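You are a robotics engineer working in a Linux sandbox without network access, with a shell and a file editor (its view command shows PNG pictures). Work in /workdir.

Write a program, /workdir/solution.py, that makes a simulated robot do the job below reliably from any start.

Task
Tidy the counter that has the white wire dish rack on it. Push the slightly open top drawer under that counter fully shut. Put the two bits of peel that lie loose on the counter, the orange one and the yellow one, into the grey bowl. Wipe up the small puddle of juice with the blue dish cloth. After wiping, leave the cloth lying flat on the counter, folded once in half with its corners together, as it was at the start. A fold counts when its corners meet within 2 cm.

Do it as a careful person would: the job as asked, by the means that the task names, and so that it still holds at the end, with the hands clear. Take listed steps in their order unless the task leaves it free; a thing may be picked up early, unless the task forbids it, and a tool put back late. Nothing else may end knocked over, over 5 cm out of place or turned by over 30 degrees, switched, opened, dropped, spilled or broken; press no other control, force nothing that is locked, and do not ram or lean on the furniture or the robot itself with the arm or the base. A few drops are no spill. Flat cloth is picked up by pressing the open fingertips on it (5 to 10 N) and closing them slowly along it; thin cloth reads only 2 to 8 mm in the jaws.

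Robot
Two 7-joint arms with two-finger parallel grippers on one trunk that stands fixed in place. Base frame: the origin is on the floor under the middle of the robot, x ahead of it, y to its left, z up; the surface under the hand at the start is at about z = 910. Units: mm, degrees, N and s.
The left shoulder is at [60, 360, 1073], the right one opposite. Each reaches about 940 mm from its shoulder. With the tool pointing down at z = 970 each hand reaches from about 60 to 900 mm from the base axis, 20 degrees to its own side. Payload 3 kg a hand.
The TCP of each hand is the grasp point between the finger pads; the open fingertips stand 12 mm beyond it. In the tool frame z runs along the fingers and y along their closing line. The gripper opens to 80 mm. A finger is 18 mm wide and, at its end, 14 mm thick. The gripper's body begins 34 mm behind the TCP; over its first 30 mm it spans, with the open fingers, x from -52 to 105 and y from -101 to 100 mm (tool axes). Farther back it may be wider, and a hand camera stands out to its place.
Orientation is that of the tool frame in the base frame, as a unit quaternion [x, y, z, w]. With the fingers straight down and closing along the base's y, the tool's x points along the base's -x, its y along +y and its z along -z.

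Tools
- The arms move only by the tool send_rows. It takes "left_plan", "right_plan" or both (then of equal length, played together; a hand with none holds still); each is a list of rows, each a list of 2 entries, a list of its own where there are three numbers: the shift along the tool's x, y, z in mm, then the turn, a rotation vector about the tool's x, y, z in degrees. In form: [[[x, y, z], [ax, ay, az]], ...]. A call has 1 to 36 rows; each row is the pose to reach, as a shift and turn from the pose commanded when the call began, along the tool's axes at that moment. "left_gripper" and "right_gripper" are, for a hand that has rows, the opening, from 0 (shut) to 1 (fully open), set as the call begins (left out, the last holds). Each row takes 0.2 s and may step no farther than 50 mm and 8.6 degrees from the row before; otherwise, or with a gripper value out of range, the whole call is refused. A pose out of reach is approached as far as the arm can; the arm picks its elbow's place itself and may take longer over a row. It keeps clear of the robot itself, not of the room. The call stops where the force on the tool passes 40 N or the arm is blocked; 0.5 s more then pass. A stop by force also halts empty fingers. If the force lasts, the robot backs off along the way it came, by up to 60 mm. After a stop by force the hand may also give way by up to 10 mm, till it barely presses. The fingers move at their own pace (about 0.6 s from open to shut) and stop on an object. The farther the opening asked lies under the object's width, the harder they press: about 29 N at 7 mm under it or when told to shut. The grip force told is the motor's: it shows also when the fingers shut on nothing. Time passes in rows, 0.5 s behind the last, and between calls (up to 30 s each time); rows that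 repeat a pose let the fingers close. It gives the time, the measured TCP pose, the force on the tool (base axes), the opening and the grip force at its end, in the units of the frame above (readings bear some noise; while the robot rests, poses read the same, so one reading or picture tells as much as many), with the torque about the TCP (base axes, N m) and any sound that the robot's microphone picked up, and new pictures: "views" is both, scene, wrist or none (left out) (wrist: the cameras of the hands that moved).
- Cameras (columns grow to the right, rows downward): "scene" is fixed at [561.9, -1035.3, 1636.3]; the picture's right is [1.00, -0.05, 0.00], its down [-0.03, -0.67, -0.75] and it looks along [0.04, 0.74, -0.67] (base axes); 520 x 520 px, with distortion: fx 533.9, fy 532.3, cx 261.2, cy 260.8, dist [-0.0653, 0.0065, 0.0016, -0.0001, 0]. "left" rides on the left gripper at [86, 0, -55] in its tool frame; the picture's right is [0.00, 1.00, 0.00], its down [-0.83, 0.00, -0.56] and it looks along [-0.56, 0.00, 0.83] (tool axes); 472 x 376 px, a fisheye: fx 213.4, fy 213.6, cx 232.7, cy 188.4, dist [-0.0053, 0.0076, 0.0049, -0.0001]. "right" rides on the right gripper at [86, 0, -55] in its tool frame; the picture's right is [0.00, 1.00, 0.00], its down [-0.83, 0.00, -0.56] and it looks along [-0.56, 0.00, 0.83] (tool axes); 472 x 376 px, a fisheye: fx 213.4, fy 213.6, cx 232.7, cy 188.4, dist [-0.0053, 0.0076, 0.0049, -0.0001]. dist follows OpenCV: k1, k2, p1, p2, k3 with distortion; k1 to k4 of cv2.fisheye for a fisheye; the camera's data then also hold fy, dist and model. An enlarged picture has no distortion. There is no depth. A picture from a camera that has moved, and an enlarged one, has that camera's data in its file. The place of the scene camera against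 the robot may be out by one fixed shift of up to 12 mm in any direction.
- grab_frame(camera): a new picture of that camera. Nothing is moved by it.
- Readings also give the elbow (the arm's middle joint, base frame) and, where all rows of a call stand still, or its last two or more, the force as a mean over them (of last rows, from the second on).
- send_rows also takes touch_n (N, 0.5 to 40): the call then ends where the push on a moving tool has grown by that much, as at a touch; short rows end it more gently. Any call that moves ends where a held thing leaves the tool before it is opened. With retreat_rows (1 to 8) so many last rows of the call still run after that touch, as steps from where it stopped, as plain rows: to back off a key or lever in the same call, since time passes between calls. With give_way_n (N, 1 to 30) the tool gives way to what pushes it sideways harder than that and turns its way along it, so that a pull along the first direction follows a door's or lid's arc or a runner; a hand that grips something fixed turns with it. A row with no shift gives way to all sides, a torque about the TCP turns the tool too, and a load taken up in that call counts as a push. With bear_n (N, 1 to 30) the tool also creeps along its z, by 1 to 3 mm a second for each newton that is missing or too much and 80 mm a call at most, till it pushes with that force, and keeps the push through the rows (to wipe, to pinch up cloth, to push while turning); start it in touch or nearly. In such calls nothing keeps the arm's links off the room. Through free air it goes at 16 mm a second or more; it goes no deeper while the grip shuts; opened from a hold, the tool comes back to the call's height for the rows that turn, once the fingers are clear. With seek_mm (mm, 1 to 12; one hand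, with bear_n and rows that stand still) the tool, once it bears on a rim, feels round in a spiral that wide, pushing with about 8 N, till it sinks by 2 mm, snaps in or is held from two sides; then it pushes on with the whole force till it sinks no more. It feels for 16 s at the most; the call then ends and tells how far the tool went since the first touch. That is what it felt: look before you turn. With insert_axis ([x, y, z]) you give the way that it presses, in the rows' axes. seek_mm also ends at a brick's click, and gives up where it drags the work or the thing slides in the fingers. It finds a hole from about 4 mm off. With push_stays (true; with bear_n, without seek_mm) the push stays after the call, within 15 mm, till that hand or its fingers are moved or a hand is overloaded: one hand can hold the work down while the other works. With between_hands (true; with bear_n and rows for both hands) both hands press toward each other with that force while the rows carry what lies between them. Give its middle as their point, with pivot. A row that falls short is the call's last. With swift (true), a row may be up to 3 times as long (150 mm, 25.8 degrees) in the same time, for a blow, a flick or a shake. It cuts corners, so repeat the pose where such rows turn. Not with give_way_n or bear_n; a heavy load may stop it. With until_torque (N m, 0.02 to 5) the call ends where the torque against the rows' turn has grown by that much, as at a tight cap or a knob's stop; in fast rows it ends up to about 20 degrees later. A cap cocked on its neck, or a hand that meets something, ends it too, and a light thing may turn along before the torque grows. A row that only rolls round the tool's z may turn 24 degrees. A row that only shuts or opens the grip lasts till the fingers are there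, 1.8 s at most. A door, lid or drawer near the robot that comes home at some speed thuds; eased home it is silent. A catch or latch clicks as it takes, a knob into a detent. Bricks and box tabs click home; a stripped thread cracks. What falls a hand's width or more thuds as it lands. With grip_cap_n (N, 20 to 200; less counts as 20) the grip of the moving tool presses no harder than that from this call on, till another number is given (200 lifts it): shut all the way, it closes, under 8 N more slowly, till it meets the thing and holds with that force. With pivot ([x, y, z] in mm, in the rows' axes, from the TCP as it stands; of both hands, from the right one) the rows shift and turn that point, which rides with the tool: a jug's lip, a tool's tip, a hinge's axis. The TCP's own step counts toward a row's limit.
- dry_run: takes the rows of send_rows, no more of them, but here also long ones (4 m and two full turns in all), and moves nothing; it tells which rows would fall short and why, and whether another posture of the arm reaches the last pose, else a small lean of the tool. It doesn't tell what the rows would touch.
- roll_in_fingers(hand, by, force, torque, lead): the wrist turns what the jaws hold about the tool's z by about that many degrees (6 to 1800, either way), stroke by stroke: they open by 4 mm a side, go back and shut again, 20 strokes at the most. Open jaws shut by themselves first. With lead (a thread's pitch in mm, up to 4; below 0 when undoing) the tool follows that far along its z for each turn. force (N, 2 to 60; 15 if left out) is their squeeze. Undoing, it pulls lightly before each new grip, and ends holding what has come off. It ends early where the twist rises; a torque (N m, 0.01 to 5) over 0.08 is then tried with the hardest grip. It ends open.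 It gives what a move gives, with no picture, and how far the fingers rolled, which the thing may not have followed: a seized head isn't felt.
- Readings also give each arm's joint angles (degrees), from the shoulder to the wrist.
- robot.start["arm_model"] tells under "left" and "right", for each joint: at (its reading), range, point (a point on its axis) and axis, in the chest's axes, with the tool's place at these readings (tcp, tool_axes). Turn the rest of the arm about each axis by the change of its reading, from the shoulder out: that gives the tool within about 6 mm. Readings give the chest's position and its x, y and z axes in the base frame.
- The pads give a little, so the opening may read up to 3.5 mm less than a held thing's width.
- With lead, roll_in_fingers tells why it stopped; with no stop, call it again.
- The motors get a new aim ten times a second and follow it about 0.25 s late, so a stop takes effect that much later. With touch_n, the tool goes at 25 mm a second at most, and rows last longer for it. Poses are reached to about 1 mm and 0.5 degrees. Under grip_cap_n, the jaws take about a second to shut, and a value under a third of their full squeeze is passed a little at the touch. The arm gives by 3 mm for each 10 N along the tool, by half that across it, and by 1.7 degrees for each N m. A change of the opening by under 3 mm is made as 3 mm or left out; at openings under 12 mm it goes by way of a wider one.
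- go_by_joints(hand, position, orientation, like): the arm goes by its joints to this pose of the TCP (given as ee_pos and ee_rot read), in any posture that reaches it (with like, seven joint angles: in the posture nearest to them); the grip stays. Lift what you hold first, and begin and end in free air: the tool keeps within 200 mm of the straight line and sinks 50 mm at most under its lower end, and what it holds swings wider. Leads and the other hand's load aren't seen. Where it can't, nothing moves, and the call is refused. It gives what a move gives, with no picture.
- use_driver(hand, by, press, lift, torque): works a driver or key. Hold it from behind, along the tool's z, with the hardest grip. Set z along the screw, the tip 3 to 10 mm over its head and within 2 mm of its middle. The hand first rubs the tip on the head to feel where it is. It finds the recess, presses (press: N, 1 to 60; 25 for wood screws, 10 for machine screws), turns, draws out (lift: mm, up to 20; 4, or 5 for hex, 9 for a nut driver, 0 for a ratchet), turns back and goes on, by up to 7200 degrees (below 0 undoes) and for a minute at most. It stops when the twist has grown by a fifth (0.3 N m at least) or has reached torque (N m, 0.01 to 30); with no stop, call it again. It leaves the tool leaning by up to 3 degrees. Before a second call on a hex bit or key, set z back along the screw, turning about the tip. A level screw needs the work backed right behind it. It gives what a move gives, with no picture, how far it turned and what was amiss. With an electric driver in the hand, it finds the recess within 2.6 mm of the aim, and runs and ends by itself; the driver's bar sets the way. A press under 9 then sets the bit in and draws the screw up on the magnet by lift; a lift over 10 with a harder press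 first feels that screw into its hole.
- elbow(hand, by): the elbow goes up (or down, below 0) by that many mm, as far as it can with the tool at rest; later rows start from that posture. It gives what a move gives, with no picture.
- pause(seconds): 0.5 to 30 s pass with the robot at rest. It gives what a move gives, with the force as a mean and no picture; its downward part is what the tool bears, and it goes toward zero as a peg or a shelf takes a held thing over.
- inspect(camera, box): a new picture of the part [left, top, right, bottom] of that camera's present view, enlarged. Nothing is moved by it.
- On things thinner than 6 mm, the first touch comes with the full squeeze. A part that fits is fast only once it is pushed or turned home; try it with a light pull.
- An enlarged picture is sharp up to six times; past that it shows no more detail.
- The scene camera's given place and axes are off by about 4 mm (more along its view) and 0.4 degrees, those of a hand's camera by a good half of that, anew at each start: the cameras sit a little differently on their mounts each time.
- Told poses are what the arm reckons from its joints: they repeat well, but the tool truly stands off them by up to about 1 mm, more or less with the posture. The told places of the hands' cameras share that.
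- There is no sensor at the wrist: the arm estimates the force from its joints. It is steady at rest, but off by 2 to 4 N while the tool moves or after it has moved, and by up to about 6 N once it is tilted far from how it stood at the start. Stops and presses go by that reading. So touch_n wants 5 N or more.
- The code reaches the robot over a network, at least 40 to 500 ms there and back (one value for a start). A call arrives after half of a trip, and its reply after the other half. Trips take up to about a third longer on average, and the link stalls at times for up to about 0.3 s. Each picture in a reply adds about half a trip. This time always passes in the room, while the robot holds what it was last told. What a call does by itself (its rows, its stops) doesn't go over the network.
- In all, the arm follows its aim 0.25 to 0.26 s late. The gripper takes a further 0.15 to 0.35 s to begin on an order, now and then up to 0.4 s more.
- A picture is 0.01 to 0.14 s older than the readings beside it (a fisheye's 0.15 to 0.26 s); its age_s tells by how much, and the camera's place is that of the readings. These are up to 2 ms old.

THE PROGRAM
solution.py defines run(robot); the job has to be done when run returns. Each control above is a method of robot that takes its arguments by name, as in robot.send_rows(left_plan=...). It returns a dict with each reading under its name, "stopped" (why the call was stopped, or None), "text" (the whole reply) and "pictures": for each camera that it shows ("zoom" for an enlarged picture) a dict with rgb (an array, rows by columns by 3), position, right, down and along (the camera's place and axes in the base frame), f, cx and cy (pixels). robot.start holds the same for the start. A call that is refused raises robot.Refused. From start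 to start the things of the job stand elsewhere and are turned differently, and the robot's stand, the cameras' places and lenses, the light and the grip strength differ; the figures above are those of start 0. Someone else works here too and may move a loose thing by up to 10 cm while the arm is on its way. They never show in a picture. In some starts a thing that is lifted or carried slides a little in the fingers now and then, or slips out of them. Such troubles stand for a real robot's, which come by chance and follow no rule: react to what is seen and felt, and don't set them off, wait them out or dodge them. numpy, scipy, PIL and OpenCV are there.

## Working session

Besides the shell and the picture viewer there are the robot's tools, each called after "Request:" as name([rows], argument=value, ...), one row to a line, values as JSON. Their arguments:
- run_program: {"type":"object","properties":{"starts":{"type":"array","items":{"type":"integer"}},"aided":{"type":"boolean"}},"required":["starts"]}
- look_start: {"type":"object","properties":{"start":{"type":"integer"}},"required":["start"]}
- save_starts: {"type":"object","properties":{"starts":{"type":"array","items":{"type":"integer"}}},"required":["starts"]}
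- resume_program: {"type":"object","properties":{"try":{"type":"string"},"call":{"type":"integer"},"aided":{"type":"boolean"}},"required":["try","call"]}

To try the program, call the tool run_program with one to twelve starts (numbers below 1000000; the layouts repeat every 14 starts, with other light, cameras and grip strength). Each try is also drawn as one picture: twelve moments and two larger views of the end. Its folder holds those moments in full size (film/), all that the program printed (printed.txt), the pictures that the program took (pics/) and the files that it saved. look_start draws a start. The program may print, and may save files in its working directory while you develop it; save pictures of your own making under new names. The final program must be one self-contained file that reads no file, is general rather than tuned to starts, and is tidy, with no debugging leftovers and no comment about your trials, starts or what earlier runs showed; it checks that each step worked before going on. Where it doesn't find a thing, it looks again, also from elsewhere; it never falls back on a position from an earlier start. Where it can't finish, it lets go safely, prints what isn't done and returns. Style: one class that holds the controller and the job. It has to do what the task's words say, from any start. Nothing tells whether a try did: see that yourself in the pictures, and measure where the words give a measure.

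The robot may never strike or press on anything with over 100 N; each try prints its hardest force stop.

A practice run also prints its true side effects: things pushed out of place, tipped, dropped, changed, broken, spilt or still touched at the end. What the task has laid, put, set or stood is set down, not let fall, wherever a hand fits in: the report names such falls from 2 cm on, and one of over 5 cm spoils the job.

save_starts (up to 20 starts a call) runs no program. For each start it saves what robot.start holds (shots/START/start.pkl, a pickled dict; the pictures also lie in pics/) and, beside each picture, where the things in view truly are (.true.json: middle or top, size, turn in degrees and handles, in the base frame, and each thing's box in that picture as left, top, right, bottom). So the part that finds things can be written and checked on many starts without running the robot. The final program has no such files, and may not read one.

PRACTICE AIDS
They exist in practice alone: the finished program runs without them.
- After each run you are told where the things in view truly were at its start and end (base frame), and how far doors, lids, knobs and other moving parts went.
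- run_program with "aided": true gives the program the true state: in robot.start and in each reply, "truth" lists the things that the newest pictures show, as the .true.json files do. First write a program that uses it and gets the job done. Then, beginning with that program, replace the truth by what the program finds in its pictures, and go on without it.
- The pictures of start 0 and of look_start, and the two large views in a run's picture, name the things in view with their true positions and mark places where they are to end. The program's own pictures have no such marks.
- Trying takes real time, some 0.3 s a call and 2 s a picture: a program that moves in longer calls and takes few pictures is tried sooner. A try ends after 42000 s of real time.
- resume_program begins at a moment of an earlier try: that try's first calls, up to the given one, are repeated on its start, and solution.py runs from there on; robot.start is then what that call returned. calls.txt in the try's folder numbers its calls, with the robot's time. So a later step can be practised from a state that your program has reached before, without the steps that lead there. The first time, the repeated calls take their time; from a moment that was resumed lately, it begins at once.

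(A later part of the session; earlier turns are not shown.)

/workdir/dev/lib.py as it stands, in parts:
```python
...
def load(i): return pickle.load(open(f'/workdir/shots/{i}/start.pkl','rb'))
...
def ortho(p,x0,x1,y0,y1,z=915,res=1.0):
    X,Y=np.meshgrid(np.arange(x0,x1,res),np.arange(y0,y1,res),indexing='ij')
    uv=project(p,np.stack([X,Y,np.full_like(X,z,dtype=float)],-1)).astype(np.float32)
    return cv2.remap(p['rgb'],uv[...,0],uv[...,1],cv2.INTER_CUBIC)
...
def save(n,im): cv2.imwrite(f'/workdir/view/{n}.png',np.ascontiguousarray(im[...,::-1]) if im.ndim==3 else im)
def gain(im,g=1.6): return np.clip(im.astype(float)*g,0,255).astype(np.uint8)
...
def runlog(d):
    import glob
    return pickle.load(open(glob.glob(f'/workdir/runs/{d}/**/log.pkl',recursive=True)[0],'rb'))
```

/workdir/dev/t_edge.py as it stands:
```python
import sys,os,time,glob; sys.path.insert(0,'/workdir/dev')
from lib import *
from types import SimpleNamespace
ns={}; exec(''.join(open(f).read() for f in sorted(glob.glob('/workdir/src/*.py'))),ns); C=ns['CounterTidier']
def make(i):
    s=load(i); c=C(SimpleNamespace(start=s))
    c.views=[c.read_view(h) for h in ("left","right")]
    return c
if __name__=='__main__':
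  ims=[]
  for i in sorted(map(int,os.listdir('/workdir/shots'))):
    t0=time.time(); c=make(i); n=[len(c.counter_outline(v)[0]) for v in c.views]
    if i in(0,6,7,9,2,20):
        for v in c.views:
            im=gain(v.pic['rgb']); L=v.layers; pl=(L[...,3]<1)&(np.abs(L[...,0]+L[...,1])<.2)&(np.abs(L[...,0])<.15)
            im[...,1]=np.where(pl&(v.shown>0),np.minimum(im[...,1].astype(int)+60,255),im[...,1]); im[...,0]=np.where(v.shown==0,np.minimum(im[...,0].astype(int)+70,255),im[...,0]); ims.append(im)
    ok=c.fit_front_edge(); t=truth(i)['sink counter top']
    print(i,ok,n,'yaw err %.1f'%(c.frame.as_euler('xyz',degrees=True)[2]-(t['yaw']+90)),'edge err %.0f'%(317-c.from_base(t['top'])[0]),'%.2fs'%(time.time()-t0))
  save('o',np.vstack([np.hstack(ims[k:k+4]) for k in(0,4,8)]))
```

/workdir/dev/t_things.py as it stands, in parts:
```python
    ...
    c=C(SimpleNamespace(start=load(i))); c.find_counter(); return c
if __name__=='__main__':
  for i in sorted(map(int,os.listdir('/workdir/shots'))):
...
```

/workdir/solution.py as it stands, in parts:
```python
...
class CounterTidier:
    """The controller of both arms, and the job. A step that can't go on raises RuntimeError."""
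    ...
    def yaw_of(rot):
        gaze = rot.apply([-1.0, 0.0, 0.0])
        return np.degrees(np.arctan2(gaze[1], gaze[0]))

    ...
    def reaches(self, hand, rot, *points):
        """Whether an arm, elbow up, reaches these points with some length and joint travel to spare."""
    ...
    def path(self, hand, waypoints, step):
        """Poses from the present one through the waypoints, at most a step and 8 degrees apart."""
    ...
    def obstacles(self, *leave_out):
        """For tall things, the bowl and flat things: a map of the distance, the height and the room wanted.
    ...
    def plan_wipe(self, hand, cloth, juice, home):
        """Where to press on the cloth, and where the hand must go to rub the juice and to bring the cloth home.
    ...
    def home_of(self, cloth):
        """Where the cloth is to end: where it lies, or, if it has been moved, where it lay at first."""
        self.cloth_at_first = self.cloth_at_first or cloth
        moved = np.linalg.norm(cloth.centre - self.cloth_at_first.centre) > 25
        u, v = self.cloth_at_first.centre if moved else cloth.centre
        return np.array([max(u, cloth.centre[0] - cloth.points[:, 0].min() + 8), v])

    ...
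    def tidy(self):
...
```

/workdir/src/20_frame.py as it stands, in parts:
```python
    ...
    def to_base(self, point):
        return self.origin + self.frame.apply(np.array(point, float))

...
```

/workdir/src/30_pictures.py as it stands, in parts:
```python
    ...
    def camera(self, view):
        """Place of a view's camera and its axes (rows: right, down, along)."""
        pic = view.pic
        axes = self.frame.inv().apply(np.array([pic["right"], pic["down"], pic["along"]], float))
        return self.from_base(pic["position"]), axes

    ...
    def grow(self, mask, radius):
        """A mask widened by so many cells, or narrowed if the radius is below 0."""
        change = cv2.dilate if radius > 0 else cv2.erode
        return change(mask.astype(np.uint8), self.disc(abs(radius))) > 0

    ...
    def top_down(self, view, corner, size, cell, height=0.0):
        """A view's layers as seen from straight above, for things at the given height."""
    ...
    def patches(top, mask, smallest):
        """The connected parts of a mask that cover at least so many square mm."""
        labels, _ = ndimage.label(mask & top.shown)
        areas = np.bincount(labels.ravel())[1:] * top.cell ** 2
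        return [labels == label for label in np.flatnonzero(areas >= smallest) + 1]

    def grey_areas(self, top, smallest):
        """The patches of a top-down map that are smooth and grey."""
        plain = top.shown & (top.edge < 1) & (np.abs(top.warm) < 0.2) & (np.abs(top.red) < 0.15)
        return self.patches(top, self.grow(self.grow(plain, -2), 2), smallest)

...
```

View /workdir/runs/009_start109/film.png

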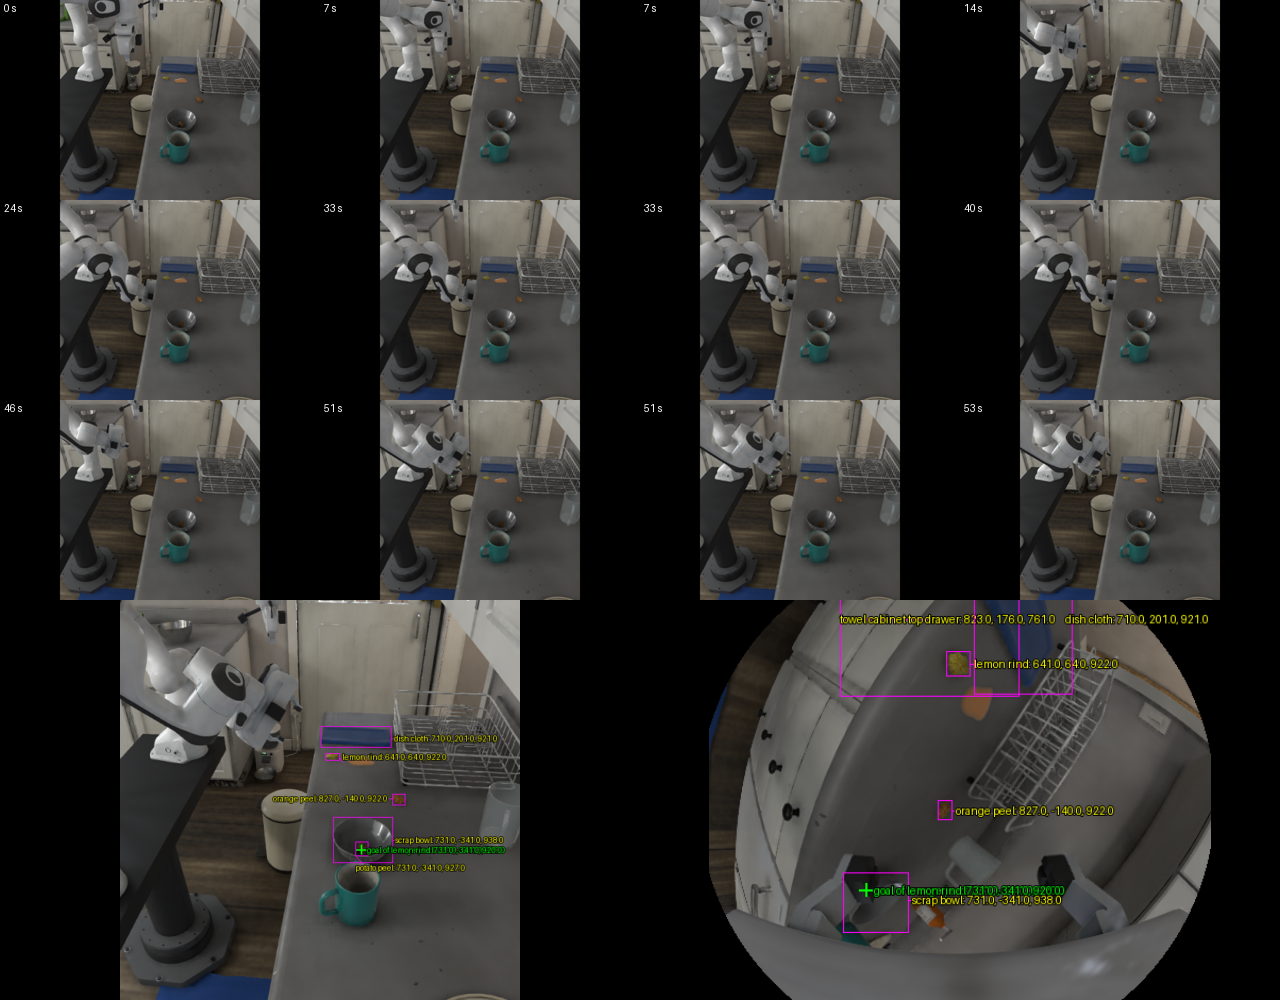

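```bash
cd /workdir && for s in 100 101 102 104 105 106 110; do echo == $s; grep -A9 find_open_drawer runs/009_start$s/trace.txt | cut -c1-175 | grep -v "^  \[[45]\]"; done; cat runs/009_start109/calls.txt | head -20 | cut -c1-250
```

```text
== 100
find_open_drawer (array([ -35.65387427,   25.71839024, -132.84187825]), np.float64(59.645384067564))
  [6] 18.9 {'right_p': 11} [490.6, 87.4, 749.3] F [-1, 0, 1] w 0.0 26.2 q [47, 49, 12, 114, -121, 73, -110] 
  [7] 25.2 {'right_p': 27, 'touch_n': 12} [598.7, 84.9, 748.3] F [-1, 0, 1] w 0.0 25.8 q [41, 54, 9, 100, -126, 63, -115]  heard: thud
  [8] 30.1 {'right_p': 34, 'touch_n': 12} [602.7, 84.9, 748.9] F [-1, 1, 1] w 0.0 25.6 q [41, 55, 8, 100, -126, 63, -115] stopped in row 20 (right hand): the force on the tool
  [9] 32.4 {'right_p': 8, 'touch_n': 18} [602.7, 85.2, 748.9] F [-3, 0, 2] w 0.0 26.2 q [41, 55, 8, 100, -126, 63, -115] stopped in row 6 (right hand): the force on the tool c
  [10] 36.2 {'right_p': 14} [387.1, 85.7, 1100.9] F [0, 1, 0] w 0.0 25.8 q [48, -5, 21, 135, -90, 63, -142] 
  [11] 42.0 {} [386.8, 85.7, 1100.2] F [0, -1, 0] w 0.0 25.8 q [38, 0, 16, 115, 0, 66, 54] 
  [12] 43.8 {'right_p': 4, 'views': 'wrist'} [385.7, -14.0, 1069.9] F [-1, -1, -1] w 0.0 25.4 q [34, -12, 12, 132, 3, 60, 44] 
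== 101
find_open_drawer (array([ -37.74940267,   25.96772154, -132.51584211]), np.float64(59.07284434660413))
  [6] 22.1 {} [389.5, 84.3, 1100.1] F [2, -3, 0] w 0.0 29.8 q [42, -5, 26, 135, -91, 62, -141] 
  [7] 25.2 {'right_p': 11} [492.2, 82.3, 749.1] F [0, -3, 0] w 0.0 29.5 q [48, 49, 12, 114, -120, 73, -110] 
  [8] 31.7 {'right_p': 27, 'touch_n': 12} [600.0, 83.6, 748.8] F [-1, -3, 2] w 0.0 29.9 q [42, 55, 8, 100, -126, 64, -115]  heard: thud
  [9] 36.2 {'right_p': 33, 'touch_n': 12} [602.8, 83.8, 749.6] F [-2, -2, 1] w 0.0 29.2 q [42, 55, 8, 100, -126, 63, -115] stopped in row 17 (right hand): the force on the too
  [10] 38.6 {'right_p': 9, 'touch_n': 18} [602.8, 83.4, 749.7] F [-2, -2, 1] w 0.0 29.2 q [42, 55, 8, 100, -126, 63, -115] stopped in row 7 (right hand): the force on the tool
  [11] 42.5 {'right_p': 14} [392.7, 83.5, 1102.1] F [1, -1, 0] w 0.0 29.3 q [48, -5, 20, 135, -90, 62, -142] 
  [12] 48.2 {} [390.1, 84.6, 1100.5] F [0, -1, 0] w 0.0 29.4 q [38, 0, 16, 114, 0, 66, 53] 
== 102
find_open_drawer (array([ -42.69490614,   78.85068191, -130.95083581]), np.float64(58.20420601142685))
  [6] 21.8 {} [391.4, 138.2, 1099.9] F [0, -2, -2] w 0.0 19.6 q [43, 4, 29, 126, -91, 68, -143] 
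  [7] 24.7 {'right_p': 11} [489.2, 140.5, 751.8] F [0, 0, 0] w 0.0 19.3 q [49, 53, 14, 105, -118, 74, -116] 
  [8] 31.5 {'right_p': 27, 'touch_n': 12} [595.8, 139.4, 749.8] F [0, 0, -1] w 0.0 19.6 q [43, 59, 11, 91, -122, 64, -121]  heard: thud
  [9] 37.3 {'right_p': 34, 'touch_n': 12} [602.9, 139.1, 750.8] F [-1, -3, -1] w 0.0 19.0 q [43, 60, 11, 90, -123, 63, -122] stopped in row 26 (right hand): the force on the t
  [10] 39.5 {'right_p': 9, 'touch_n': 18} [603.0, 139.3, 750.9] F [-3, -3, 1] w 0.0 19.6 q [43, 60, 10, 90, -123, 64, -121] stopped in row 8 (right hand): the force on the too
  [11] 43.2 {'right_p': 14} [391.0, 139.0, 1099.5] F [-1, 0, 0] w 0.0 19.3 q [48, 4, 24, 126, -91, 68, -143] 
  [12] 49.0 {} [392.1, 139.1, 1100.1] F [0, 0, 0] w 0.0 19.1 q [18, 10, 41, 104, -7, 68, 61] 
== 104
find_open_drawer (array([ -37.56143943,  122.14935556, -130.12215218]), np.float64(61.19666242566028))
  [6] 17.6 {} [403.1, -143.5, 1100.4] F [-2, -1, 0] w 0.0 25.6 q [37, -16, 23, 146, -65, 86, -139] 
  [7] 20.5 {'right_p': 11} [475.0, -215.2, 750.9] F [-3, -1, -2] w 0.0 25.5 q [32, 40, 10, 134, -94, 81, -96] 
  [8] 26.8 {'right_p': 28, 'touch_n': 12} [553.2, -292.5, 751.8] F [-2, 1, 0] w 0.0 26.0 q [25, 40, 2, 132, -107, 73, -98]  heard: thud
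  [9] 32.1 {'right_p': 35, 'touch_n': 12} [556.4, -295.5, 751.9] F [-2, 2, 0] w 0.0 25.5 q [25, 41, 1, 131, -107, 73, -98] stopped in row 23 (right hand): the force on the too
  [10] 34.4 {'right_p': 9, 'touch_n': 18} [556.5, -295.4, 752.2] F [-3, 1, -1] w 0.0 26.0 q [25, 41, 1, 131, -107, 73, -98] stopped in row 8 (right hand): the force on the too
  [11] 38.0 {'right_p': 14} [403.2, -144.2, 1101.5] F [-1, 0, -2] w 0.0 25.3 q [39, -16, 21, 146, -65, 87, -139] 
  [12] 43.3 {} [402.7, -143.4, 1099.7] F [-2, 2, 1] w 0.0 26.5 q [-20, -38, 45, 140, 27, 72, 54] 
== 105
find_open_drawer (array([ -41.15729385,   22.89746803, -133.17492448]), np.float64(60.15147846949361))
  [6] 20.3 {} [440.0, 84.6, 1100.6] F [0, 2, 2] w 0.0 28.0 q [21, -2, 41, 131, -95, 58, -142] 
  [7] 23.2 {'right_p': 11} [539.1, 84.5, 748.3] F [-1, 2, 2] w 0.0 27.7 q [29, 55, 26, 110, -132, 78, -118] 
  [8] 29.6 {'right_p': 28, 'touch_n': 12} [648.3, 84.8, 747.9] F [0, 2, 1] w 0.0 27.1 q [26, 61, 22, 94, -136, 66, -124]  heard: thud
  [9] 34.3 {'right_p': 33, 'touch_n': 12} [652.8, 85.1, 748.9] F [-1, 1, 0] w 0.0 27.2 q [26, 61, 21, 93, -136, 66, -124] stopped in row 20 (right hand): the force on the tool
  [10] 36.4 {'right_p': 9, 'touch_n': 18} [652.8, 85.2, 749.0] F [-1, 1, 1] w 0.0 27.7 q [27, 61, 21, 92, -136, 65, -124] stopped in row 7 (right hand): the force on the tool 
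  [11] 39.9 {'right_p': 14} [442.1, 85.6, 1100.5] F [0, 1, 1] w 0.0 27.6 q [24, -1, 38, 131, -95, 58, -142] 
  [12] 45.4 {} [440.3, 84.6, 1099.5] F [0, 0, 0] w 0.0 28.1 q [21, 6, 30, 108, -3, 67, 52] 
== 106
find_open_drawer (array([ -43.68970889,   74.11322257, -130.87313718]), np.float64(60.34300087522334))
  [6] 21.2 {} [390.2, 132.5, 1100.5] F [2, -6, -3] w 0.0 31.1 q [36, 3, 36, 127, -91, 68, -143] 
  [7] 24.0 {'right_p': 11} [487.7, 132.6, 751.1] F [2, -4, -3] w 0.0 30.9 q [42, 54, 21, 107, -122, 78, -117] 
  [8] 30.1 {'right_p': 27, 'touch_n': 12} [595.0, 131.6, 750.5] F [0, -3, -2] w 0.0 30.6 q [37, 60, 18, 94, -127, 68, -122]  heard: thud
  [9] 36.0 {'right_p': 34, 'touch_n': 12} [602.6, 131.8, 751.3] F [0, -5, -1] w 0.0 30.6 q [37, 60, 17, 92, -127, 67, -123] stopped in row 26 (right hand): the force on the to
  [10] 37.8 {'right_p': 8, 'touch_n': 18} [602.6, 132.0, 751.6] F [0, -4, -2] w 0.0 31.2 q [37, 60, 17, 92, -127, 67, -123] stopped in row 6 (right hand): the force on the too
  [11] 41.3 {'right_p': 14} [390.1, 133.9, 1099.9] F [0, -4, -2] w 0.0 31.0 q [38, 4, 34, 126, -90, 68, -143] 
  [12] 46.9 {} [389.8, 132.9, 1099.9] F [1, -2, -2] w 0.0 31.7 q [21, 8, 37, 106, -6, 68, 60] 
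== 110
find_open_drawer (array([ -36.5194392 ,   73.37307419, -137.36345949]), np.float64(60.76940885773965))
  [6] 18.1 {'right_p': 11} [491.1, 135.6, 744.5] F [2, -1, 1] w 0.0 30.2 q [42, 55, 21, 106, -122, 78, -117] 
  [7] 24.6 {'right_p': 28, 'touch_n': 12} [600.4, 134.8, 744.5] F [1, -2, -2] w 0.0 29.5 q [38, 61, 17, 92, -127, 67, -123]  heard: thud
  [8] 28.0 {'right_p': 33, 'touch_n': 12} [602.1, 135.3, 745.3] F [1, -2, -1] w 0.0 29.8 q [38, 61, 16, 91, -127, 67, -123] stopped in row 13 (right hand): the force on the to
  [9] 30.3 {'right_p': 9, 'touch_n': 18} [601.9, 135.0, 744.6] F [0, -2, -2] w 0.0 29.9 q [38, 61, 16, 91, -127, 67, -123] stopped in row 8 (right hand): the force on the tool
  [10] 33.9 {'right_p': 14} [389.7, 135.2, 1102.0] F [1, -4, -2] w 0.0 30.0 q [39, 3, 33, 126, -90, 67, -144] 
  [11] 39.6 {} [387.0, 135.0, 1099.7] F [0, 0, -2] w 0.0 29.7 q [26, 8, 32, 106, -5, 68, 60] 
  [12] 41.2 {'right_p': 4, 'views': 'wrist'} [387.1, 234.6, 1070.1] F [-1, -2, -2] w 0.0 30.4 q [36, 26, 32, 86, -14, 71, 69] 
1 2.1 s send_rows
2 4.3 s send_rows
3 6.8 s send_rows
4 8.7 s send_rows
5 14.4 s go_by_joints
6 17.6 s send_rows
7 24.1 s send_rows
8 27.6 s send_rows
9 32.8 s send_rows
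10 39.5 s send_rows
11 41.9 s send_rows
12 45.6 s send_rows
13 48.4 s send_rows
14 49.9 s send_rows
15 51.2 s send_rows
16 52.5 s send_rows
```

```bash
cd /workdir && sed -n '/\[12\]/,$p' runs/009_start102/trace.txt | cut -c1-200; cat dev/ls.py; cat dev/lib.py
```

```text
  [12] 49.0 {} [392.1, 139.1, 1100.1] F [0, 0, 0] w 0.0 19.1 q [18, 10, 41, 104, -7, 68, 61] 
  [13] 50.6 {'right_p': 4, 'views': 'wrist'} [391.8, 239.1, 1069.8] F [0, -1, 1] w 0.0 19.1 q [31, 30, 38, 84, -18, 73, 72] 
  [14] 52.8 {'right_p': 7, 'views': 'wrist'} [392.7, 39.1, 1071.1] F [0, 0, 1] w 0.0 19.1 q [13, -6, 37, 124, 4, 61, 47] 
locate_knobs [[598.0, 72.0, 412.0], [601.0, -375.0, 405.0], [599.0, 73.0, 604.0], [600.0, -372.0, 601.0], [601.0, -369.0, 768.0], [599.0, 74.0, 770.0]]
  [15] 56.6 {'right_p': 15, 'views': 'wrist'} [770.2, -325.5, 1071.0] F [0, -1, 1] w 0.0 19.2 q [-9, 31, 16, 76, -9, 74, 6] 
survey {'bowl': ([868, -322], 0.81), 'juice': ([729, -51], 2799.0), 'yellow': ([720, -201], 800.48), 'orange': ([730, -259], 893.17)}
bowl_contents (380, {'orange peel': 65.25, 'yellow peel': 0.0})
  [16] 58.2 {'right_p': 3, 'views': 'wrist'} [730.3, -258.0, 1069.9] F [1, -1, 0] w 0.0 18.7 q [-6, 24, 18, 86, -8, 71, 9] 
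survey {'bowl': ([868, -322], 0.68), 'juice': ([728, -49], 2880.0), 'yellow': ([720, -199], 834.08), 'orange': ([730, -258], 918.33)}
plan_grasp yaw -27 tilt 0 crowd 0.07 cost 0.02 at [730, -258]
  [17] 60.6 {'right_p': 7, 'views': 'wrist', 'right_g': 0.8} [730.1, -257.6, 960.2] F [0, -2, 2] w 64.0 0.1 q [-2, 29, 12, 95, -7, 57, 40] 
survey {'yellow': ([720, -199], 823.65), 'orange': ([729, -258], 949.15)}
  [18] 63.9 {'right_p': 15, 'touch_n': 5.5} [729.3, -258.4, 927.2] F [0, -2, 2] w 64.0 0.1 q [-2, 32, 12, 96, -8, 53, 41] stopped in row 12 (right hand): the force on the tool changed by as mu
survey {'yellow': ([716, -200], 755.32), 'orange': ([726, -255], 879.91)}
touch_counter top 915.2
  [19] 66.2 {'right_p': 7, 'grip_ca': 20, 'right_g': 0.0} [726.0, -254.9, 927.5] F [0, -2, 0] w 41.3 18.5 q [-1, 31, 12, 97, -8, 53, 41] 
pick_up ok
bowl_contents (364, {'orange peel': 60.75, 'yellow peel': 0.0})
plan_release yaw 43 tilt 15 crowd 0.02 cost 0.20 at [879, -312]
  [20] 69.7 {'right_p': 14, 'views': 'wrist'} [879.0, -312.0, 989.0] F [0, 0, 0] w 41.3 18.1 q [-11, 55, 24, 53, -10, 63, -38] 
survey {'bowl': ([872, -322], 0.63)}
  [21] 73.1 {'right_p': 12, 'touch_n': 5.5} [880.5, -311.7, 951.4] F [0, -1, 2] w 41.3 19.1 q [-11, 57, 23, 55, -11, 59, -38] 
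  [22] 74.7 {'right_p': 4, 'right_g': 0.63} [880.5, -311.7, 951.6] F [1, -1, 2] w 50.4 0.0 q [-11, 57, 23, 55, -11, 59, -38] 
  [23] 76.0 {'right_p': 3} [880.5, -311.8, 996.3] F [1, -2, -2] w 50.4 0.1 q [-10, 55, 23, 51, -10, 64, -38] 
lay_in_bowl ok
  [24] 78.9 {'right_p': 11, 'views': 'wrist'} [771.8, -322.8, 1074.8] F [0, -1, 0] w 50.4 0.0 q [-10, 32, 19, 75, -10, 75, 7] 
survey {'bowl': ([860, -324], 0.79), 'juice': ([729, -56], 2673.0), 'yellow': ([720, -203], 800.09)}
bowl_contents (984, {'orange peel': 1104.75, 'yellow peel': 0.0})
  [25] 80.2 {'right_p': 2, 'views': 'wrist'} [772.4, -323.6, 1074.7] F [2, 0, -1] w 50.4 0.0 q [-10, 32, 19, 74, -10, 76, 7] 
survey {'bowl': ([860, -324], 0.81), 'juice': ([727, -55], 2673.0), 'yellow': ([719, -203], 791.82)}
bowl_contents (893, {'orange peel': 828.0, 'yellow peel': 0.0})
  [26] 83.1 {'right_p': 5, 'views': 'wrist'} [719.5, -203.6, 1075.9] F [1, -1, 0] w 50.4 0.1 q [-5, 24, 22, 86, -9, 71, 12] 
survey {'bowl': ([864, -318], 0.63), 'juice': ([727, -55], 2799.0), 'yellow': ([719, -201], 775.12)}
plan_grasp yaw 50 tilt 0 crowd 0.00 cost 0.13 at [719, -201]
  [27] 85.9 {'right_p': 9, 'views': 'wrist', 'right_g': 0.77} [718.5, -200.3, 965.4] F [1, -2, 0] w 61.2 0.0 q [-10, 31, 28, 94, -17, 59, -26] 
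survey {'yellow': ([718, -202], 808.21)}
  [28] 89.7 {'right_p': 16, 'touch_n': 5.5} [717.3, -202.5, 927.4] F [1, 0, 2] w 61.2 0.0 q [-9, 34, 26, 96, -18, 55, -26] stopped in row 15 (right hand): the force on the tool changed by as mu
survey {'yellow': ([718, -203], 800.16)}
touch_counter top 915.4
  [29] 92.0 {'right_p': 7, 'grip_ca': 20, 'right_g': 0.0} [718.1, -202.6, 927.3] F [1, -1, 0] w 0.0 19.8 q [-9, 34, 26, 96, -18, 54, -26] 
!! pick_up the fingers missed the yellow peel
  [30] 95.2 {'right_p': 13, 'views': 'wrist'} [771.9, -318.1, 1076.0] F [1, 0, 1] w 0.0 19.3 q [-9, 32, 18, 74, -10, 75, 7] 
survey {'bowl': ([866, -324], 0.77), 'juice': ([729, -56], 2664.0), 'yellow': ([741, -189], 817.22)}
bowl_contents (981, {'orange peel': 945.0, 'yellow peel': 0.0})
  [31] 97.3 {'right_p': 5, 'views': 'wrist'} [739.8, -188.6, 1075.2] F [0, -2, 0] w 0.0 19.7 q [-1, 30, 20, 78, -10, 74, 13] 
survey {'bowl': ([858, -318], 0.67), 'juice': ([728, -53], 2826.0), 'yellow': ([738, -186], 791.92)}
plan_grasp yaw 26 tilt 15 crowd 0.00 cost 0.61 at [738, -186]
  [32] 99.8 {'right_p': 7, 'views': 'wrist', 'right_g': 0.61} [738.6, -185.3, 965.4] F [2, -2, 1] w 48.6 0.1 q [-9, 28, 25, 103, -13, 37, -5] 
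survey {'yellow': ([737, -187], 759.45)}
  [33] 103.5 {'right_p': 16, 'touch_n': 5.5} [736.8, -186.8, 929.2] F [0, -1, 1] w 48.6 0.0 q [-8, 31, 24, 104, -14, 33, -4] stopped in row 14 (right hand): the force on the tool changed by as mu
survey {'yellow': ([737, -187], 767.1)}
touch_counter top 915.3
  [34] 105.5 {'right_p': 7, 'grip_ca': 20, 'right_g': 0.0} [736.5, -187.1, 931.6] F [1, -2, 3] w 21.3 19.1 q [-8, 31, 24, 104, -14, 33, -4] 
pick_up ok
bowl_contents (982, {'orange peel': 945.0, 'yellow peel': 0.0})
plan_release yaw 63 tilt 15 crowd 0.00 cost 0.54 at [857, -342]
  [35] 109.2 {'right_p': 14, 'views': 'wrist'} [856.5, -341.8, 987.1] F [0, -1, 0] w 19.2 19.6 q [-18, 53, 30, 58, -11, 66, -59] 
survey {'bowl': ([868, -324], 0.65)}
  [36] 111.5 {'right_p': 11, 'touch_n': 5.5} [857.6, -341.1, 962.8] F [1, -2, 0] w 11.2 0.2 q [-18, 54, 30, 60, -11, 64, -59] stopped in row 8 (right hand): the held thing left the tool; the comma
  [37] 112.8 {'right_p': 3} [857.2, -341.5, 1007.2] F [1, 0, 0] w 0.0 11.3 q [-18, 52, 30, 56, -11, 69, -59] 
lay_in_bowl ok
  [38] 116.0 {'right_p': 13, 'views': 'wrist'} [771.4, -323.2, 1075.0] F [0, -1, 0] w 0.0 11.4 q [-11, 32, 19, 75, -10, 75, 7] 
survey {'bowl': ([864, -322], 0.74), 'juice': ([728, -56], 2691.0)}
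bowl_contents (1242, {'orange peel': 1019.25, 'yellow peel': 670.5})
  [39] 119.5 {'right_p': 9, 'right_g': 1.0} [399.9, -452.0, 1177.7] F [-1, -2, 0] w 80.1 0.0 q [-26, -38, 8, 138, 5, 80, -5] 
  [40] 124.2 {'left_pl': 16, 'views': 'wrist'} [698.1, -37.4, 1074.5] F [-1, -3, 0] w 80.1 0.0 q [26, 42, 10, 56, -7, 82, 19] 
survey {'juice': ([730, -45], 3033.0)}
  [41] 126.3 {'left_pl': 5, 'views': 'wrist'} [713.2, 102.3, 1075.5] F [1, -3, 1] w 80.1 0.1 q [16, 29, 8, 78, -4, 74, 12] 
survey {'bowl': ([814, -244], 0.52), 'cloth': ([711, 104], 24344.0, 221.0, 108.0), 'juice': ([729, -45], 2934.0)}
plan_wipe yaw -1 tilt 0 crowd 0.00 cost 0.00 at [711, 104]
  [42] 128.3 {'left_pl': 5, 'views': 'wrist', 'left_gr': 0.67} [712.2, 103.8, 965.5] F [0, 0, 0] w 53.9 0.2 q [17, 32, 6, 88, -4, 59, 22] 
survey {'juice': ([729, -45], 2772.0)}
lies_there True
  [43] 131.6 {'left_pl': 12, 'touch_n': 5.5} [711.8, 103.5, 935.6] F [-1, -2, 3] w 53.9 0.0 q [17, 35, 6, 89, -4, 56, 22] stopped in row 12 (left hand): the force on the tool changed by as muc
  [44] 132.8 {'left_pl': 3, 'bear_n': 8.0} [712.1, 103.4, 933.7] F [-2, -2, 7] w 53.9 0.1 q [17, 35, 6, 89, -4, 56, 22] 
  [45] 139.9 {'left_pl': 32, 'bear_n': 8.0} [707.1, -63.8, 933.6] F [-2, 1, 8] w 53.9 0.0 q [30, 51, 6, 61, -6, 68, 34] 
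  [46] 146.9 {'left_pl': 32, 'bear_n': 8.0} [708.2, -64.8, 933.3] F [-2, 1, 9] w 53.5 0.1 q [30, 52, 6, 60, -5, 69, 34] 
  [47] 150.8 {'left_pl': 16, 'bear_n': 8.0} [711.2, 101.4, 933.6] F [0, -3, 7] w 53.9 0.1 q [18, 35, 5, 89, -4, 56, 22] 
  [48] 152.4 {'left_pl': 5} [710.6, 102.3, 969.8] F [-1, -2, 0] w 53.9 0.1 q [18, 32, 5, 88, -3, 60, 22] 
  [49] 154.9 {'left_pl': 9, 'views': 'wrist'} [700.0, -26.9, 1074.6] F [0, -1, 0] w 53.9 0.0 q [26, 41, 9, 59, -6, 81, 18] 
survey {'bowl': ([870, -318], 0.51), 'cloth': ([711, 101], 24822.4, 220.0, 111.0)}
juice_left 0.010
  [50] 157.0 {'left_pl': 5, 'views': 'wrist'} [710.6, 101.2, 1075.8] F [-1, -2, 0] w 53.9 0.0 q [17, 28, 7, 79, -4, 73, 13] 
survey {'bowl': ([834, -226], 0.51), 'cloth': ([710, 102], 24291.18, 220.0, 108.0)}
  [51] 160.7 {'left_pl': 10, 'left_gr': 1.0} [399.3, 450.6, 1175.1] F [-1, -1, 0] w 80.1 0.1 q [-3, -38, -9, 138, -6, 80, 6] 
import sys; sys.path.insert(0,'/workdir/dev')
from lib import *
ims=[]; n=4
for a in sys.argv[1:]:
    d,ks=a.split(':'); L=runlog(d)
    for k in ks.split(','):
        for cam,p in L[int(k)][2]['pictures'].items():
            if cam=='scene': continue
            im=gain(p['rgb'],1.4); cv2.putText(im,f'{d[-6:]} {k}',(2,12),0,.5,(255,255,0)); ims.append(im)
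while len(ims)%n: ims.append(ims[0]*0)
save('o',np.vstack([np.hstack(ims[i:i+n]) for i in range(0,len(ims),n)]))
import pickle,json,numpy as np,cv2
def load(i): return pickle.load(open(f'/workdir/shots/{i}/start.pkl','rb'))
def truth(i):
    th={}
    for c in ['scene','left','right']:
        for t in json.load(open(f'/workdir/shots/{i}/pics/000_{c}.true.json'))['things']:
            th[t['name']+(' top' if 'top' in t else '')]=t
    return th
def project(p,P):
    P=np.asarray(P,float); d=P-np.asarray(p['position'])
    x=d@np.asarray(p['right']); y=d@np.asarray(p['down']); z=d@np.asarray(p['along'])
    m=p.get('model'); k=p.get('dist')
    if m=='fisheye':
        r=np.hypot(x,y)+1e-9; t=np.arctan2(r,z)
        td=t*(1+k[0]*t**2+k[1]*t**4+k[2]*t**6+k[3]*t**8)
        u,v=x/r*td,y/r*td
    else:
        z=np.maximum(z,1e-6); u,v=x/z,y/z
        if k is not None:
            r2=u*u+v*v; g=1+k[0]*r2+k[1]*r2**2+k[4]*r2**3
            u,v=u*g+2*k[2]*u*v+k[3]*(r2+2*u*u), v*g+k[2]*(r2+2*v*v)+2*k[3]*u*v
    return np.stack([p['f']*u+p['cx'],p.get('fy',p['f'])*v+p['cy']],-1)
def ray(p,uv):
    uv=np.asarray(uv,float).reshape(-1,1,2)
    K=np.array([[p['f'],0,p['cx']],[0,p.get('fy',p['f']),p['cy']],[0,0,1]])
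    if p.get('model')=='fisheye':
        n=cv2.fisheye.undistortPoints(uv,K,np.asarray(p['dist'],float)).reshape(-1,2)
    else:
        n=cv2.undistortPoints(uv,K,np.asarray(p.get('dist',np.zeros(5)),float)).reshape(-1,2)
    d=n[:,:1]*np.asarray(p['right'])+n[:,1:]*np.asarray(p['down'])+np.asarray(p['along'])
    return d/np.linalg.norm(d,axis=1,keepdims=True)
def onz(p,uv,z):
    d=ray(p,uv); o=np.asarray(p['position']); return o+d*((z-o[2])/d[:,2:])
def tri(obs):
    A=np.zeros((3,3));b=np.zeros(3)
    for o,d in obs:
        M=np.eye(3)-np.outer(d,d);A+=M;b+=M@o
    return np.linalg.solve(A,b)
def ortho(p,x0,x1,y0,y1,z=915,res=1.0):
    X,Y=np.meshgrid(np.arange(x0,x1,res),np.arange(y0,y1,res),indexing='ij')
    uv=project(p,np.stack([X,Y,np.full_like(X,z,dtype=float)],-1)).astype(np.float32)
    return cv2.remap(p['rgb'],uv[...,0],uv[...,1],cv2.INTER_CUBIC)
def loadpic(f):
    f=f[:-4] if f.endswith('.png') else f
    p=json.load(open(f+'.json')); p['rgb']=cv2.imread(f+'.png')[...,::-1].copy()
    for k in('position','right','down','along','dist'):
        if k in p: p[k]=np.array(p[k],float)
    return p
def save(n,im): cv2.imwrite(f'/workdir/view/{n}.png',np.ascontiguousarray(im[...,::-1]) if im.ndim==3 else im)
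def gain(im,g=1.6): return np.clip(im.astype(float)*g,0,255).astype(np.uint8)
def chroma(o,g=6,s=2):
    f=cv2.GaussianBlur(o.astype(np.float32),(0,0),s)+2
    l=np.log(f); a=l[...,0]-l[...,2]; a-=np.median(a)
    return cv2.applyColorMap(np.clip(128+a*128*g,0,255).astype(np.uint8),cv2.COLORMAP_JET)[...,::-1]
def to0(i):
    """camera pictures of start i expressed in start 0's frame"""
    s=load(i); t=truth(i)['sink counter top']; a=np.radians(-90-t['yaw'])
    R=np.array([[np.cos(a),-np.sin(a),0],[np.sin(a),np.cos(a),0],[0,0,1]])
    out={}
    for c,p in s['pictures'].items():
        p=dict(p); p['position']=R@(p['position']-np.array(t['top']))+np.array([895,-165,915.])
        for k in('right','down','along'): p[k]=R@p[k]
        out[c]=p
    return out
def plane(p,o,u,v,nu,nv,res=1.):
    A,Bv=np.meshgrid(np.arange(0,nu,res),np.arange(0,nv,res))
    uv=project(p,np.array(o,float)+A[...,None]*np.array(u,float)+Bv[...,None]*np.array(v,float)).astype(np.float32)
    return cv2.remap(p['rgb'],uv[...,0],uv[...,1],cv2.INTER_CUBIC)
def runlog(d):
    import glob
    return pickle.load(open(glob.glob(f'/workdir/runs/{d}/**/log.pkl',recursive=True)[0],'rb'))
```

```bash
cd /workdir && cat > dev/replay.py <<'E'
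import sys,types; sys.path.insert(0,'/workdir/dev')
from lib import *
import glob
def module(path=None):
    src=open(path).read() if path else ''.join(open(f).read() for f in sorted(glob.glob('/workdir/src/*.py')))
    m=types.ModuleType('s'); exec(compile(src,'sol','exec'),m.__dict__); return m
class End(Exception): pass
class Fake:
    class Refused(Exception): pass
    def __init__(s,log,upto=None): s.log=log; s.start=log[0][2]; s.i=0; s.upto=upto or len(log)-1
    def __getattr__(s,n):
        def call(**kw):
            if s.i>=s.upto: raise End()
            s.i+=1; assert s.log[s.i][0]==n,(s.i,n); return s.log[s.i][2]
        return call
def replay(run,upto=None,own=True):
    """the run's own program played against its log"""
    m=module(f'/workdir/runs/{run}/solution.py' if own else None)
    f=Fake(runlog(run),upto); c=m.CounterTidier(f)
    try: c.tidy()
    except End: pass
    return m,c
def show_map(c,name,*leave):
    ob=c.obstacles(*leave); im=np.zeros((*ob[0][0].shape,3),np.uint8)
    for k in range(3): im[...,k]=255*(ob[k][0]==0)
    save(name,cv2.resize(im[::-1,::-1],None,fx=2,fy=2,interpolation=cv2.INTER_NEAREST))
E
cat > /tmp/a.py <<'E'
import sys; sys.path.insert(0,'/workdir/dev')
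from replay import *
m,c=replay('009_start101',36)
show_map(c,'o','cloth')
def br(hand,choices,purpose):
    for ch in choices: print(round(c.yaw_of(ch.rot)),round(ch.crowding,2),round(ch.cost,2),[p.round().tolist() for p in ch.points][:4],[c.reaches(hand,ch.rot,p) for p in ch.points])
c.best_reachable=br
print(c.cloth_at_first and c.cloth_at_first.centre, c.things['cloth'].centre)
c.plan_wipe('right',c.things['cloth'],c.things['juice'],c.home_of(c.things['cloth']))
print({k:v.centre.round() for k,v in c.things.items()})
E
python3 /tmp/a.py 2>&1 | tail -30
```

```text
!! plan_wipe the right hand has no room or reach to wipe
Not done: wiping up the juice (the right hand has no room or reach to wipe).
[134.01880813  53.75165467] [131.12290978  52.24021269]
-1 1.0 0.0 [[131.0, 52.0, 19.0], [129.0, -72.0, 19.0], [129.0, -117.0, 19.0], [131.0, 52.0, 19.0]] [True, True, True, True]
-1 1.0 0.2 [[106.0, 53.0, 19.0], [104.0, -72.0, 19.0], [104.0, -117.0, 19.0], [106.0, 53.0, 19.0]] [True, True, True, True]
-1 1.0 0.2 [[156.0, 52.0, 19.0], [154.0, -73.0, 19.0], [154.0, -117.0, 19.0], [156.0, 52.0, 19.0]] [True, True, True, True]
-1 1.0 0.1 [[131.0, 52.0, 19.0], [129.0, -72.0, 19.0], [129.0, -117.0, 19.0], [131.0, 52.0, 19.0]] [True, True, True, True]
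-1 1.0 0.3 [[106.0, 53.0, 19.0], [104.0, -72.0, 19.0], [104.0, -117.0, 19.0], [106.0, 53.0, 19.0]] [True, True, True, True]
-1 1.0 0.3 [[156.0, 52.0, 19.0], [154.0, -73.0, 19.0], [154.0, -117.0, 19.0], [156.0, 52.0, 19.0]] [True, True, True, True]
89 1.0 0.3 [[131.0, 52.0, 19.0], [129.0, -72.0, 19.0], [129.0, -117.0, 19.0], [131.0, 52.0, 19.0]] [True, True, True, True]
89 1.0 0.5 [[106.0, 53.0, 19.0], [104.0, -72.0, 19.0], [104.0, -117.0, 19.0], [106.0, 53.0, 19.0]] [True, True, True, True]
89 1.36 0.5 [[156.0, 52.0, 19.0], [154.0, -73.0, 19.0], [154.0, -117.0, 19.0], [156.0, 52.0, 19.0]] [True, True, True, True]
89 1.01 0.4 [[131.0, 52.0, 19.0], [129.0, -72.0, 19.0], [129.0, -117.0, 19.0], [131.0, 52.0, 19.0]] [True, True, True, True]
89 1.0 0.6 [[106.0, 53.0, 19.0], [104.0, -72.0, 19.0], [104.0, -117.0, 19.0], [106.0, 53.0, 19.0]] [True, True, True, True]
89 1.36 0.6 [[156.0, 52.0, 19.0], [154.0, -73.0, 19.0], [154.0, -117.0, 19.0], [156.0, 52.0, 19.0]] [True, True, True, True]
Traceback (most recent call last):
  File "/tmp/a.py", line 9, in <module>
    c.plan_wipe('right',c.things['cloth'],c.things['juice'],c.home_of(c.things['cloth']))
    ~~~~~~~~~~~^^^^^^^^^^^^^^^^^^^^^^^^^^^^^^^^^^^^^^^^^^^^^^^^^^^^^^^^^^^^^^^^^^^^^^^^^^
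  File "sol", line 1035, in g
  File "sol", line 1040, in <lambda>
AttributeError: 'NoneType' object has no attribute 'rot'
```

View /workdir/view/o.png

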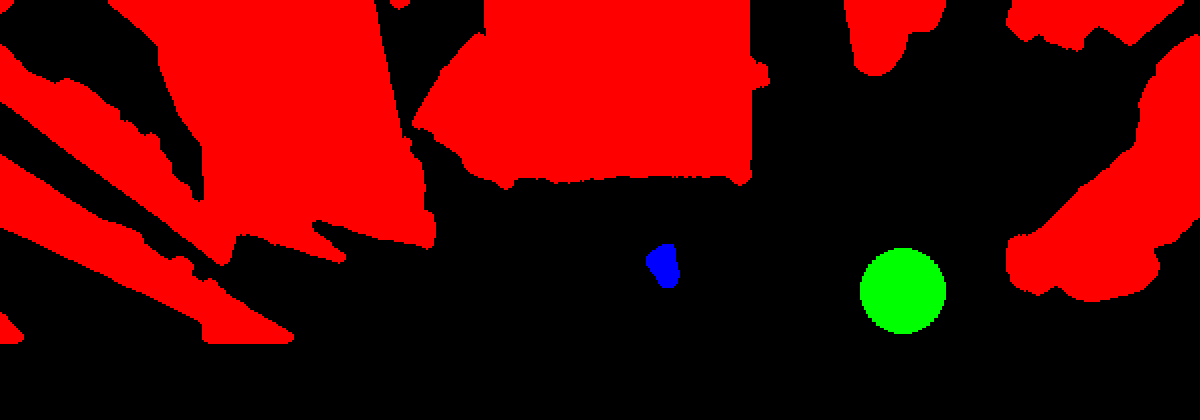

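```bash
cd /workdir && cat dev/t_things.py | head -40; cat > dev/t_patch.py <<'E'
import sys,re,io,contextlib,warnings; sys.path.insert(0,'/workdir/dev'); warnings.simplefilter('ignore')
from replay import *
from multiprocessing import Pool
def one(run):
    with contextlib.redirect_stdout(io.StringIO()): m,c=replay(run)
    out=[]
    for k,view in enumerate(c.views):
        top=c.top_down(view,m.MAP_CORNER,m.MAP_SIZE,m.MAP_CELL)
        bare=sum(c.grey_areas(top,12000),np.zeros_like(top.shown)); whole=c.grow(top.shown,-1)
        for patch in c.patches(top,top.warm>0.42,350):
            ring=c.grow(patch,7)&~c.grow(patch,3)&top.shown
            if not whole[patch].all() or np.count_nonzero(ring&bare)<=0.35*ring.sum(): continue
            light=top.light-np.median(top.light[ring&bare]); ce=top.places[patch].mean(0)
            if not 0<ce[0]<430: continue
            core=c.grow(patch,-1)
            if not core.any(): core=patch
            out.append((run,k,round(c.camera(view)[0][2]),*c.to_base([*ce,0])[:2].round(),patch.sum()*9,*[round(float(np.median(x[core])),2) for x in (top.red,top.yellow,light,top.yellow-light)],round(float(np.median(top.warm[ring&bare])),2)))
    return out
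if __name__=='__main__':
    runs=sorted(os.path.basename(os.path.dirname(f)) for f in glob.glob('/workdir/runs/009*/log.pkl')) if 0 else [f.split('/')[-2] for f in sorted(glob.glob('/workdir/runs/009*/log.pkl'))]
    R=sum(Pool(4).map(one,runs),[]); pickle.dump(R,open('/tmp/patch.pkl','wb'))
    for run in runs:
        r=[x for x in R if x[0]==run]
        for lab,sel in (('big',[x for x in r if x[5]>1700]),('or',[x for x in r if x[5]<=1700 and x[6]>.25*(x[6]+x[7])]),('ye',[x for x in r if x[5]<=1700 and x[6]<=.25*(x[6]+x[7])])):
            if sel:
                a=np.array([x[5:] for x in sel]); print(run,lab,len(sel),' | '.join(f'{lo:.2f} {hi:.2f}' for lo,hi in zip(a.min(0),a.max(0))))
E
nproc; time python3 dev/t_patch.py
```

```text
from t_edge import *
TN={'orange peel':'orange peel','yellow peel':'lemon rind','cloth':'dish cloth','bowl':'scrap bowl'}
def full_truth(i):
    T={}
    for j in range(i%14,80,14):
        if os.path.exists(f'/workdir/shots/{j}'): T.update(truth(j))
    T.update(truth(i)); return T
def ready(i):
    c=C(SimpleNamespace(start=load(i))); c.find_counter(); return c
if __name__=='__main__':
  for i in sorted(map(int,os.listdir('/workdir/shots'))):
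    c=make(i); c.fit_front_edge(); T=full_truth(i); out=[]; t0=time.time()
    for v in c.views:
        b=c.find_bowl(v)
        if b is None: out.append(' '*16); continue
        e=np.linalg.norm(b.centre-c.from_base(T['scrap bowl']['centre'])[:2]) if 'scrap bowl' in T else -1
        out.append(f'b{e:4.0f} {b.score:.2f} {b.clutter:.2f} ')
    print(f'{i:2}','|'.join(out),end='\n' if i%3==2 else '')
2
009_start100 big 11 2646.00 3051.00 | 0.24 0.37 | 0.34 0.68 | -0.15 0.23 | 0.12 0.82 | -0.01 0.02
009_start100 or 7 918.00 1071.00 | 0.21 0.43 | 0.40 0.70 | -0.14 -0.05 | 0.49 0.81 | -0.01 0.02
009_start100 ye 5 828.00 1062.00 | 0.11 0.12 | 0.76 0.88 | 0.03 0.12 | 0.63 0.80 | 0.00 0.01
009_start101 big 9 2061.00 2988.00 | 0.31 0.38 | 0.39 0.55 | -0.04 0.20 | 0.19 0.51 | -0.03 0.01
009_start101 or 5 945.00 1107.00 | 0.34 0.42 | 0.45 0.69 | -0.02 0.10 | 0.40 0.66 | 0.01 0.02
009_start101 ye 8 810.00 1026.00 | 0.08 0.11 | 0.70 0.92 | -0.21 0.20 | 0.56 1.08 | -0.00 0.02
009_start102 big 13 2673.00 3033.00 | 0.33 0.36 | 0.39 0.46 | 0.13 0.23 | 0.16 0.32 | -0.00 0.01
009_start102 or 5 909.00 1116.00 | 0.36 0.43 | 0.52 0.74 | -0.10 0.01 | 0.61 0.84 | -0.01 0.02
009_start102 ye 12 828.00 972.00 | 0.10 0.11 | 0.71 0.93 | -0.11 0.12 | 0.72 0.95 | 0.00 0.02
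009_start104 big 7 2556.00 3132.00 | 0.31 0.36 | 0.35 0.46 | 0.18 0.28 | 0.07 0.27 | -0.03 0.01
009_start104 or 4 918.00 1179.00 | 0.36 0.43 | 0.49 0.75 | -0.14 -0.03 | 0.61 0.90 | -0.02 0.01
009_start104 ye 8 873.00 999.00 | 0.11 0.13 | 0.82 1.02 | -0.28 0.09 | 0.78 1.35 | 0.02 0.03
009_start105 big 6 2835.00 3015.00 | 0.35 0.41 | 0.42 0.51 | 0.15 0.21 | 0.23 0.35 | -0.01 -0.00
009_start105 or 5 936.00 1089.00 | 0.35 0.44 | 0.43 0.69 | -0.23 0.07 | 0.45 0.89 | 0.01 0.02
009_start105 ye 8 792.00 963.00 | 0.08 0.10 | 0.63 0.84 | -0.03 0.22 | 0.44 0.82 | 0.01 0.03
009_start106 big 12 2763.00 3132.00 | 0.32 0.36 | 0.37 0.47 | 0.14 0.26 | 0.12 0.30 | -0.00 0.02
009_start106 or 5 945.00 1143.00 | 0.24 0.45 | 0.45 0.78 | -0.13 -0.02 | 0.60 0.86 | -0.02 0.02
009_start106 ye 7 1008.00 1260.00 | 0.08 0.11 | 0.61 0.87 | 0.13 0.27 | 0.40 0.66 | 0.02 0.02
009_start109 big 2 2871.00 2889.00 | 0.33 0.33 | 0.38 0.39 | 0.15 0.20 | 0.19 0.23 | 0.01 0.02
009_start109 or 2 1089.00 1233.00 | 0.33 0.36 | 0.46 0.52 | -0.08 -0.01 | 0.54 0.56 | 0.01 0.02
009_start109 ye 2 936.00 972.00 | 0.11 0.11 | 0.77 0.77 | -0.09 -0.03 | 0.80 0.86 | 0.01 0.02
009_start110 big 7 2754.00 3024.00 | 0.33 0.37 | 0.40 0.49 | 0.10 0.20 | 0.20 0.39 | -0.00 0.01
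009_start110 or 5 918.00 1278.00 | 0.34 0.42 | 0.45 0.70 | -0.07 0.09 | 0.49 0.71 | 0.01 0.02
009_start110 ye 4 801.00 1026.00 | 0.10 0.11 | 0.76 0.88 | 0.03 0.11 | 0.74 0.81 | 0.01 0.02
real	0m18.612s
user	0m34.187s
sys	0m1.955s
```

```bash
cd /workdir && cat > /tmp/b.py <<'E'
import sys,re,io,contextlib,warnings; sys.path.insert(0,'/workdir/dev'); warnings.simplefilter('ignore')
from replay import *
R=pickle.load(open('/tmp/patch.pkl','rb'))
rows=[]
for run in ('009_start100','009_start101','009_start110'):
    with contextlib.redirect_stdout(io.StringIO()): m,c=replay(run)
    for sel in ([x for x in R if x[0]==run and x[5]>1700],[x for x in R if x[0]==run and x[5]<=1700]):
        ims=[]
        for x in sel[:12]:
            im=gain(ortho(c.views[x[1]].pic,x[3]-55,x[3]+55,x[4]-55,x[4]+55),1.3)
            cv2.putText(im,f'{x[1]} h{x[2]} {x[5]}',(1,10),0,.35,(255,255,0));cv2.putText(im,f'{x[6]} {x[7]} {x[8]}',(1,106),0,.35,(255,255,0)); ims.append(im)
        rows.append(np.hstack(ims+[ims[0]*0]*(12-len(ims))))
save('o',np.vstack(rows))
E
python3 /tmp/b.py
```

```text
(no output)
```

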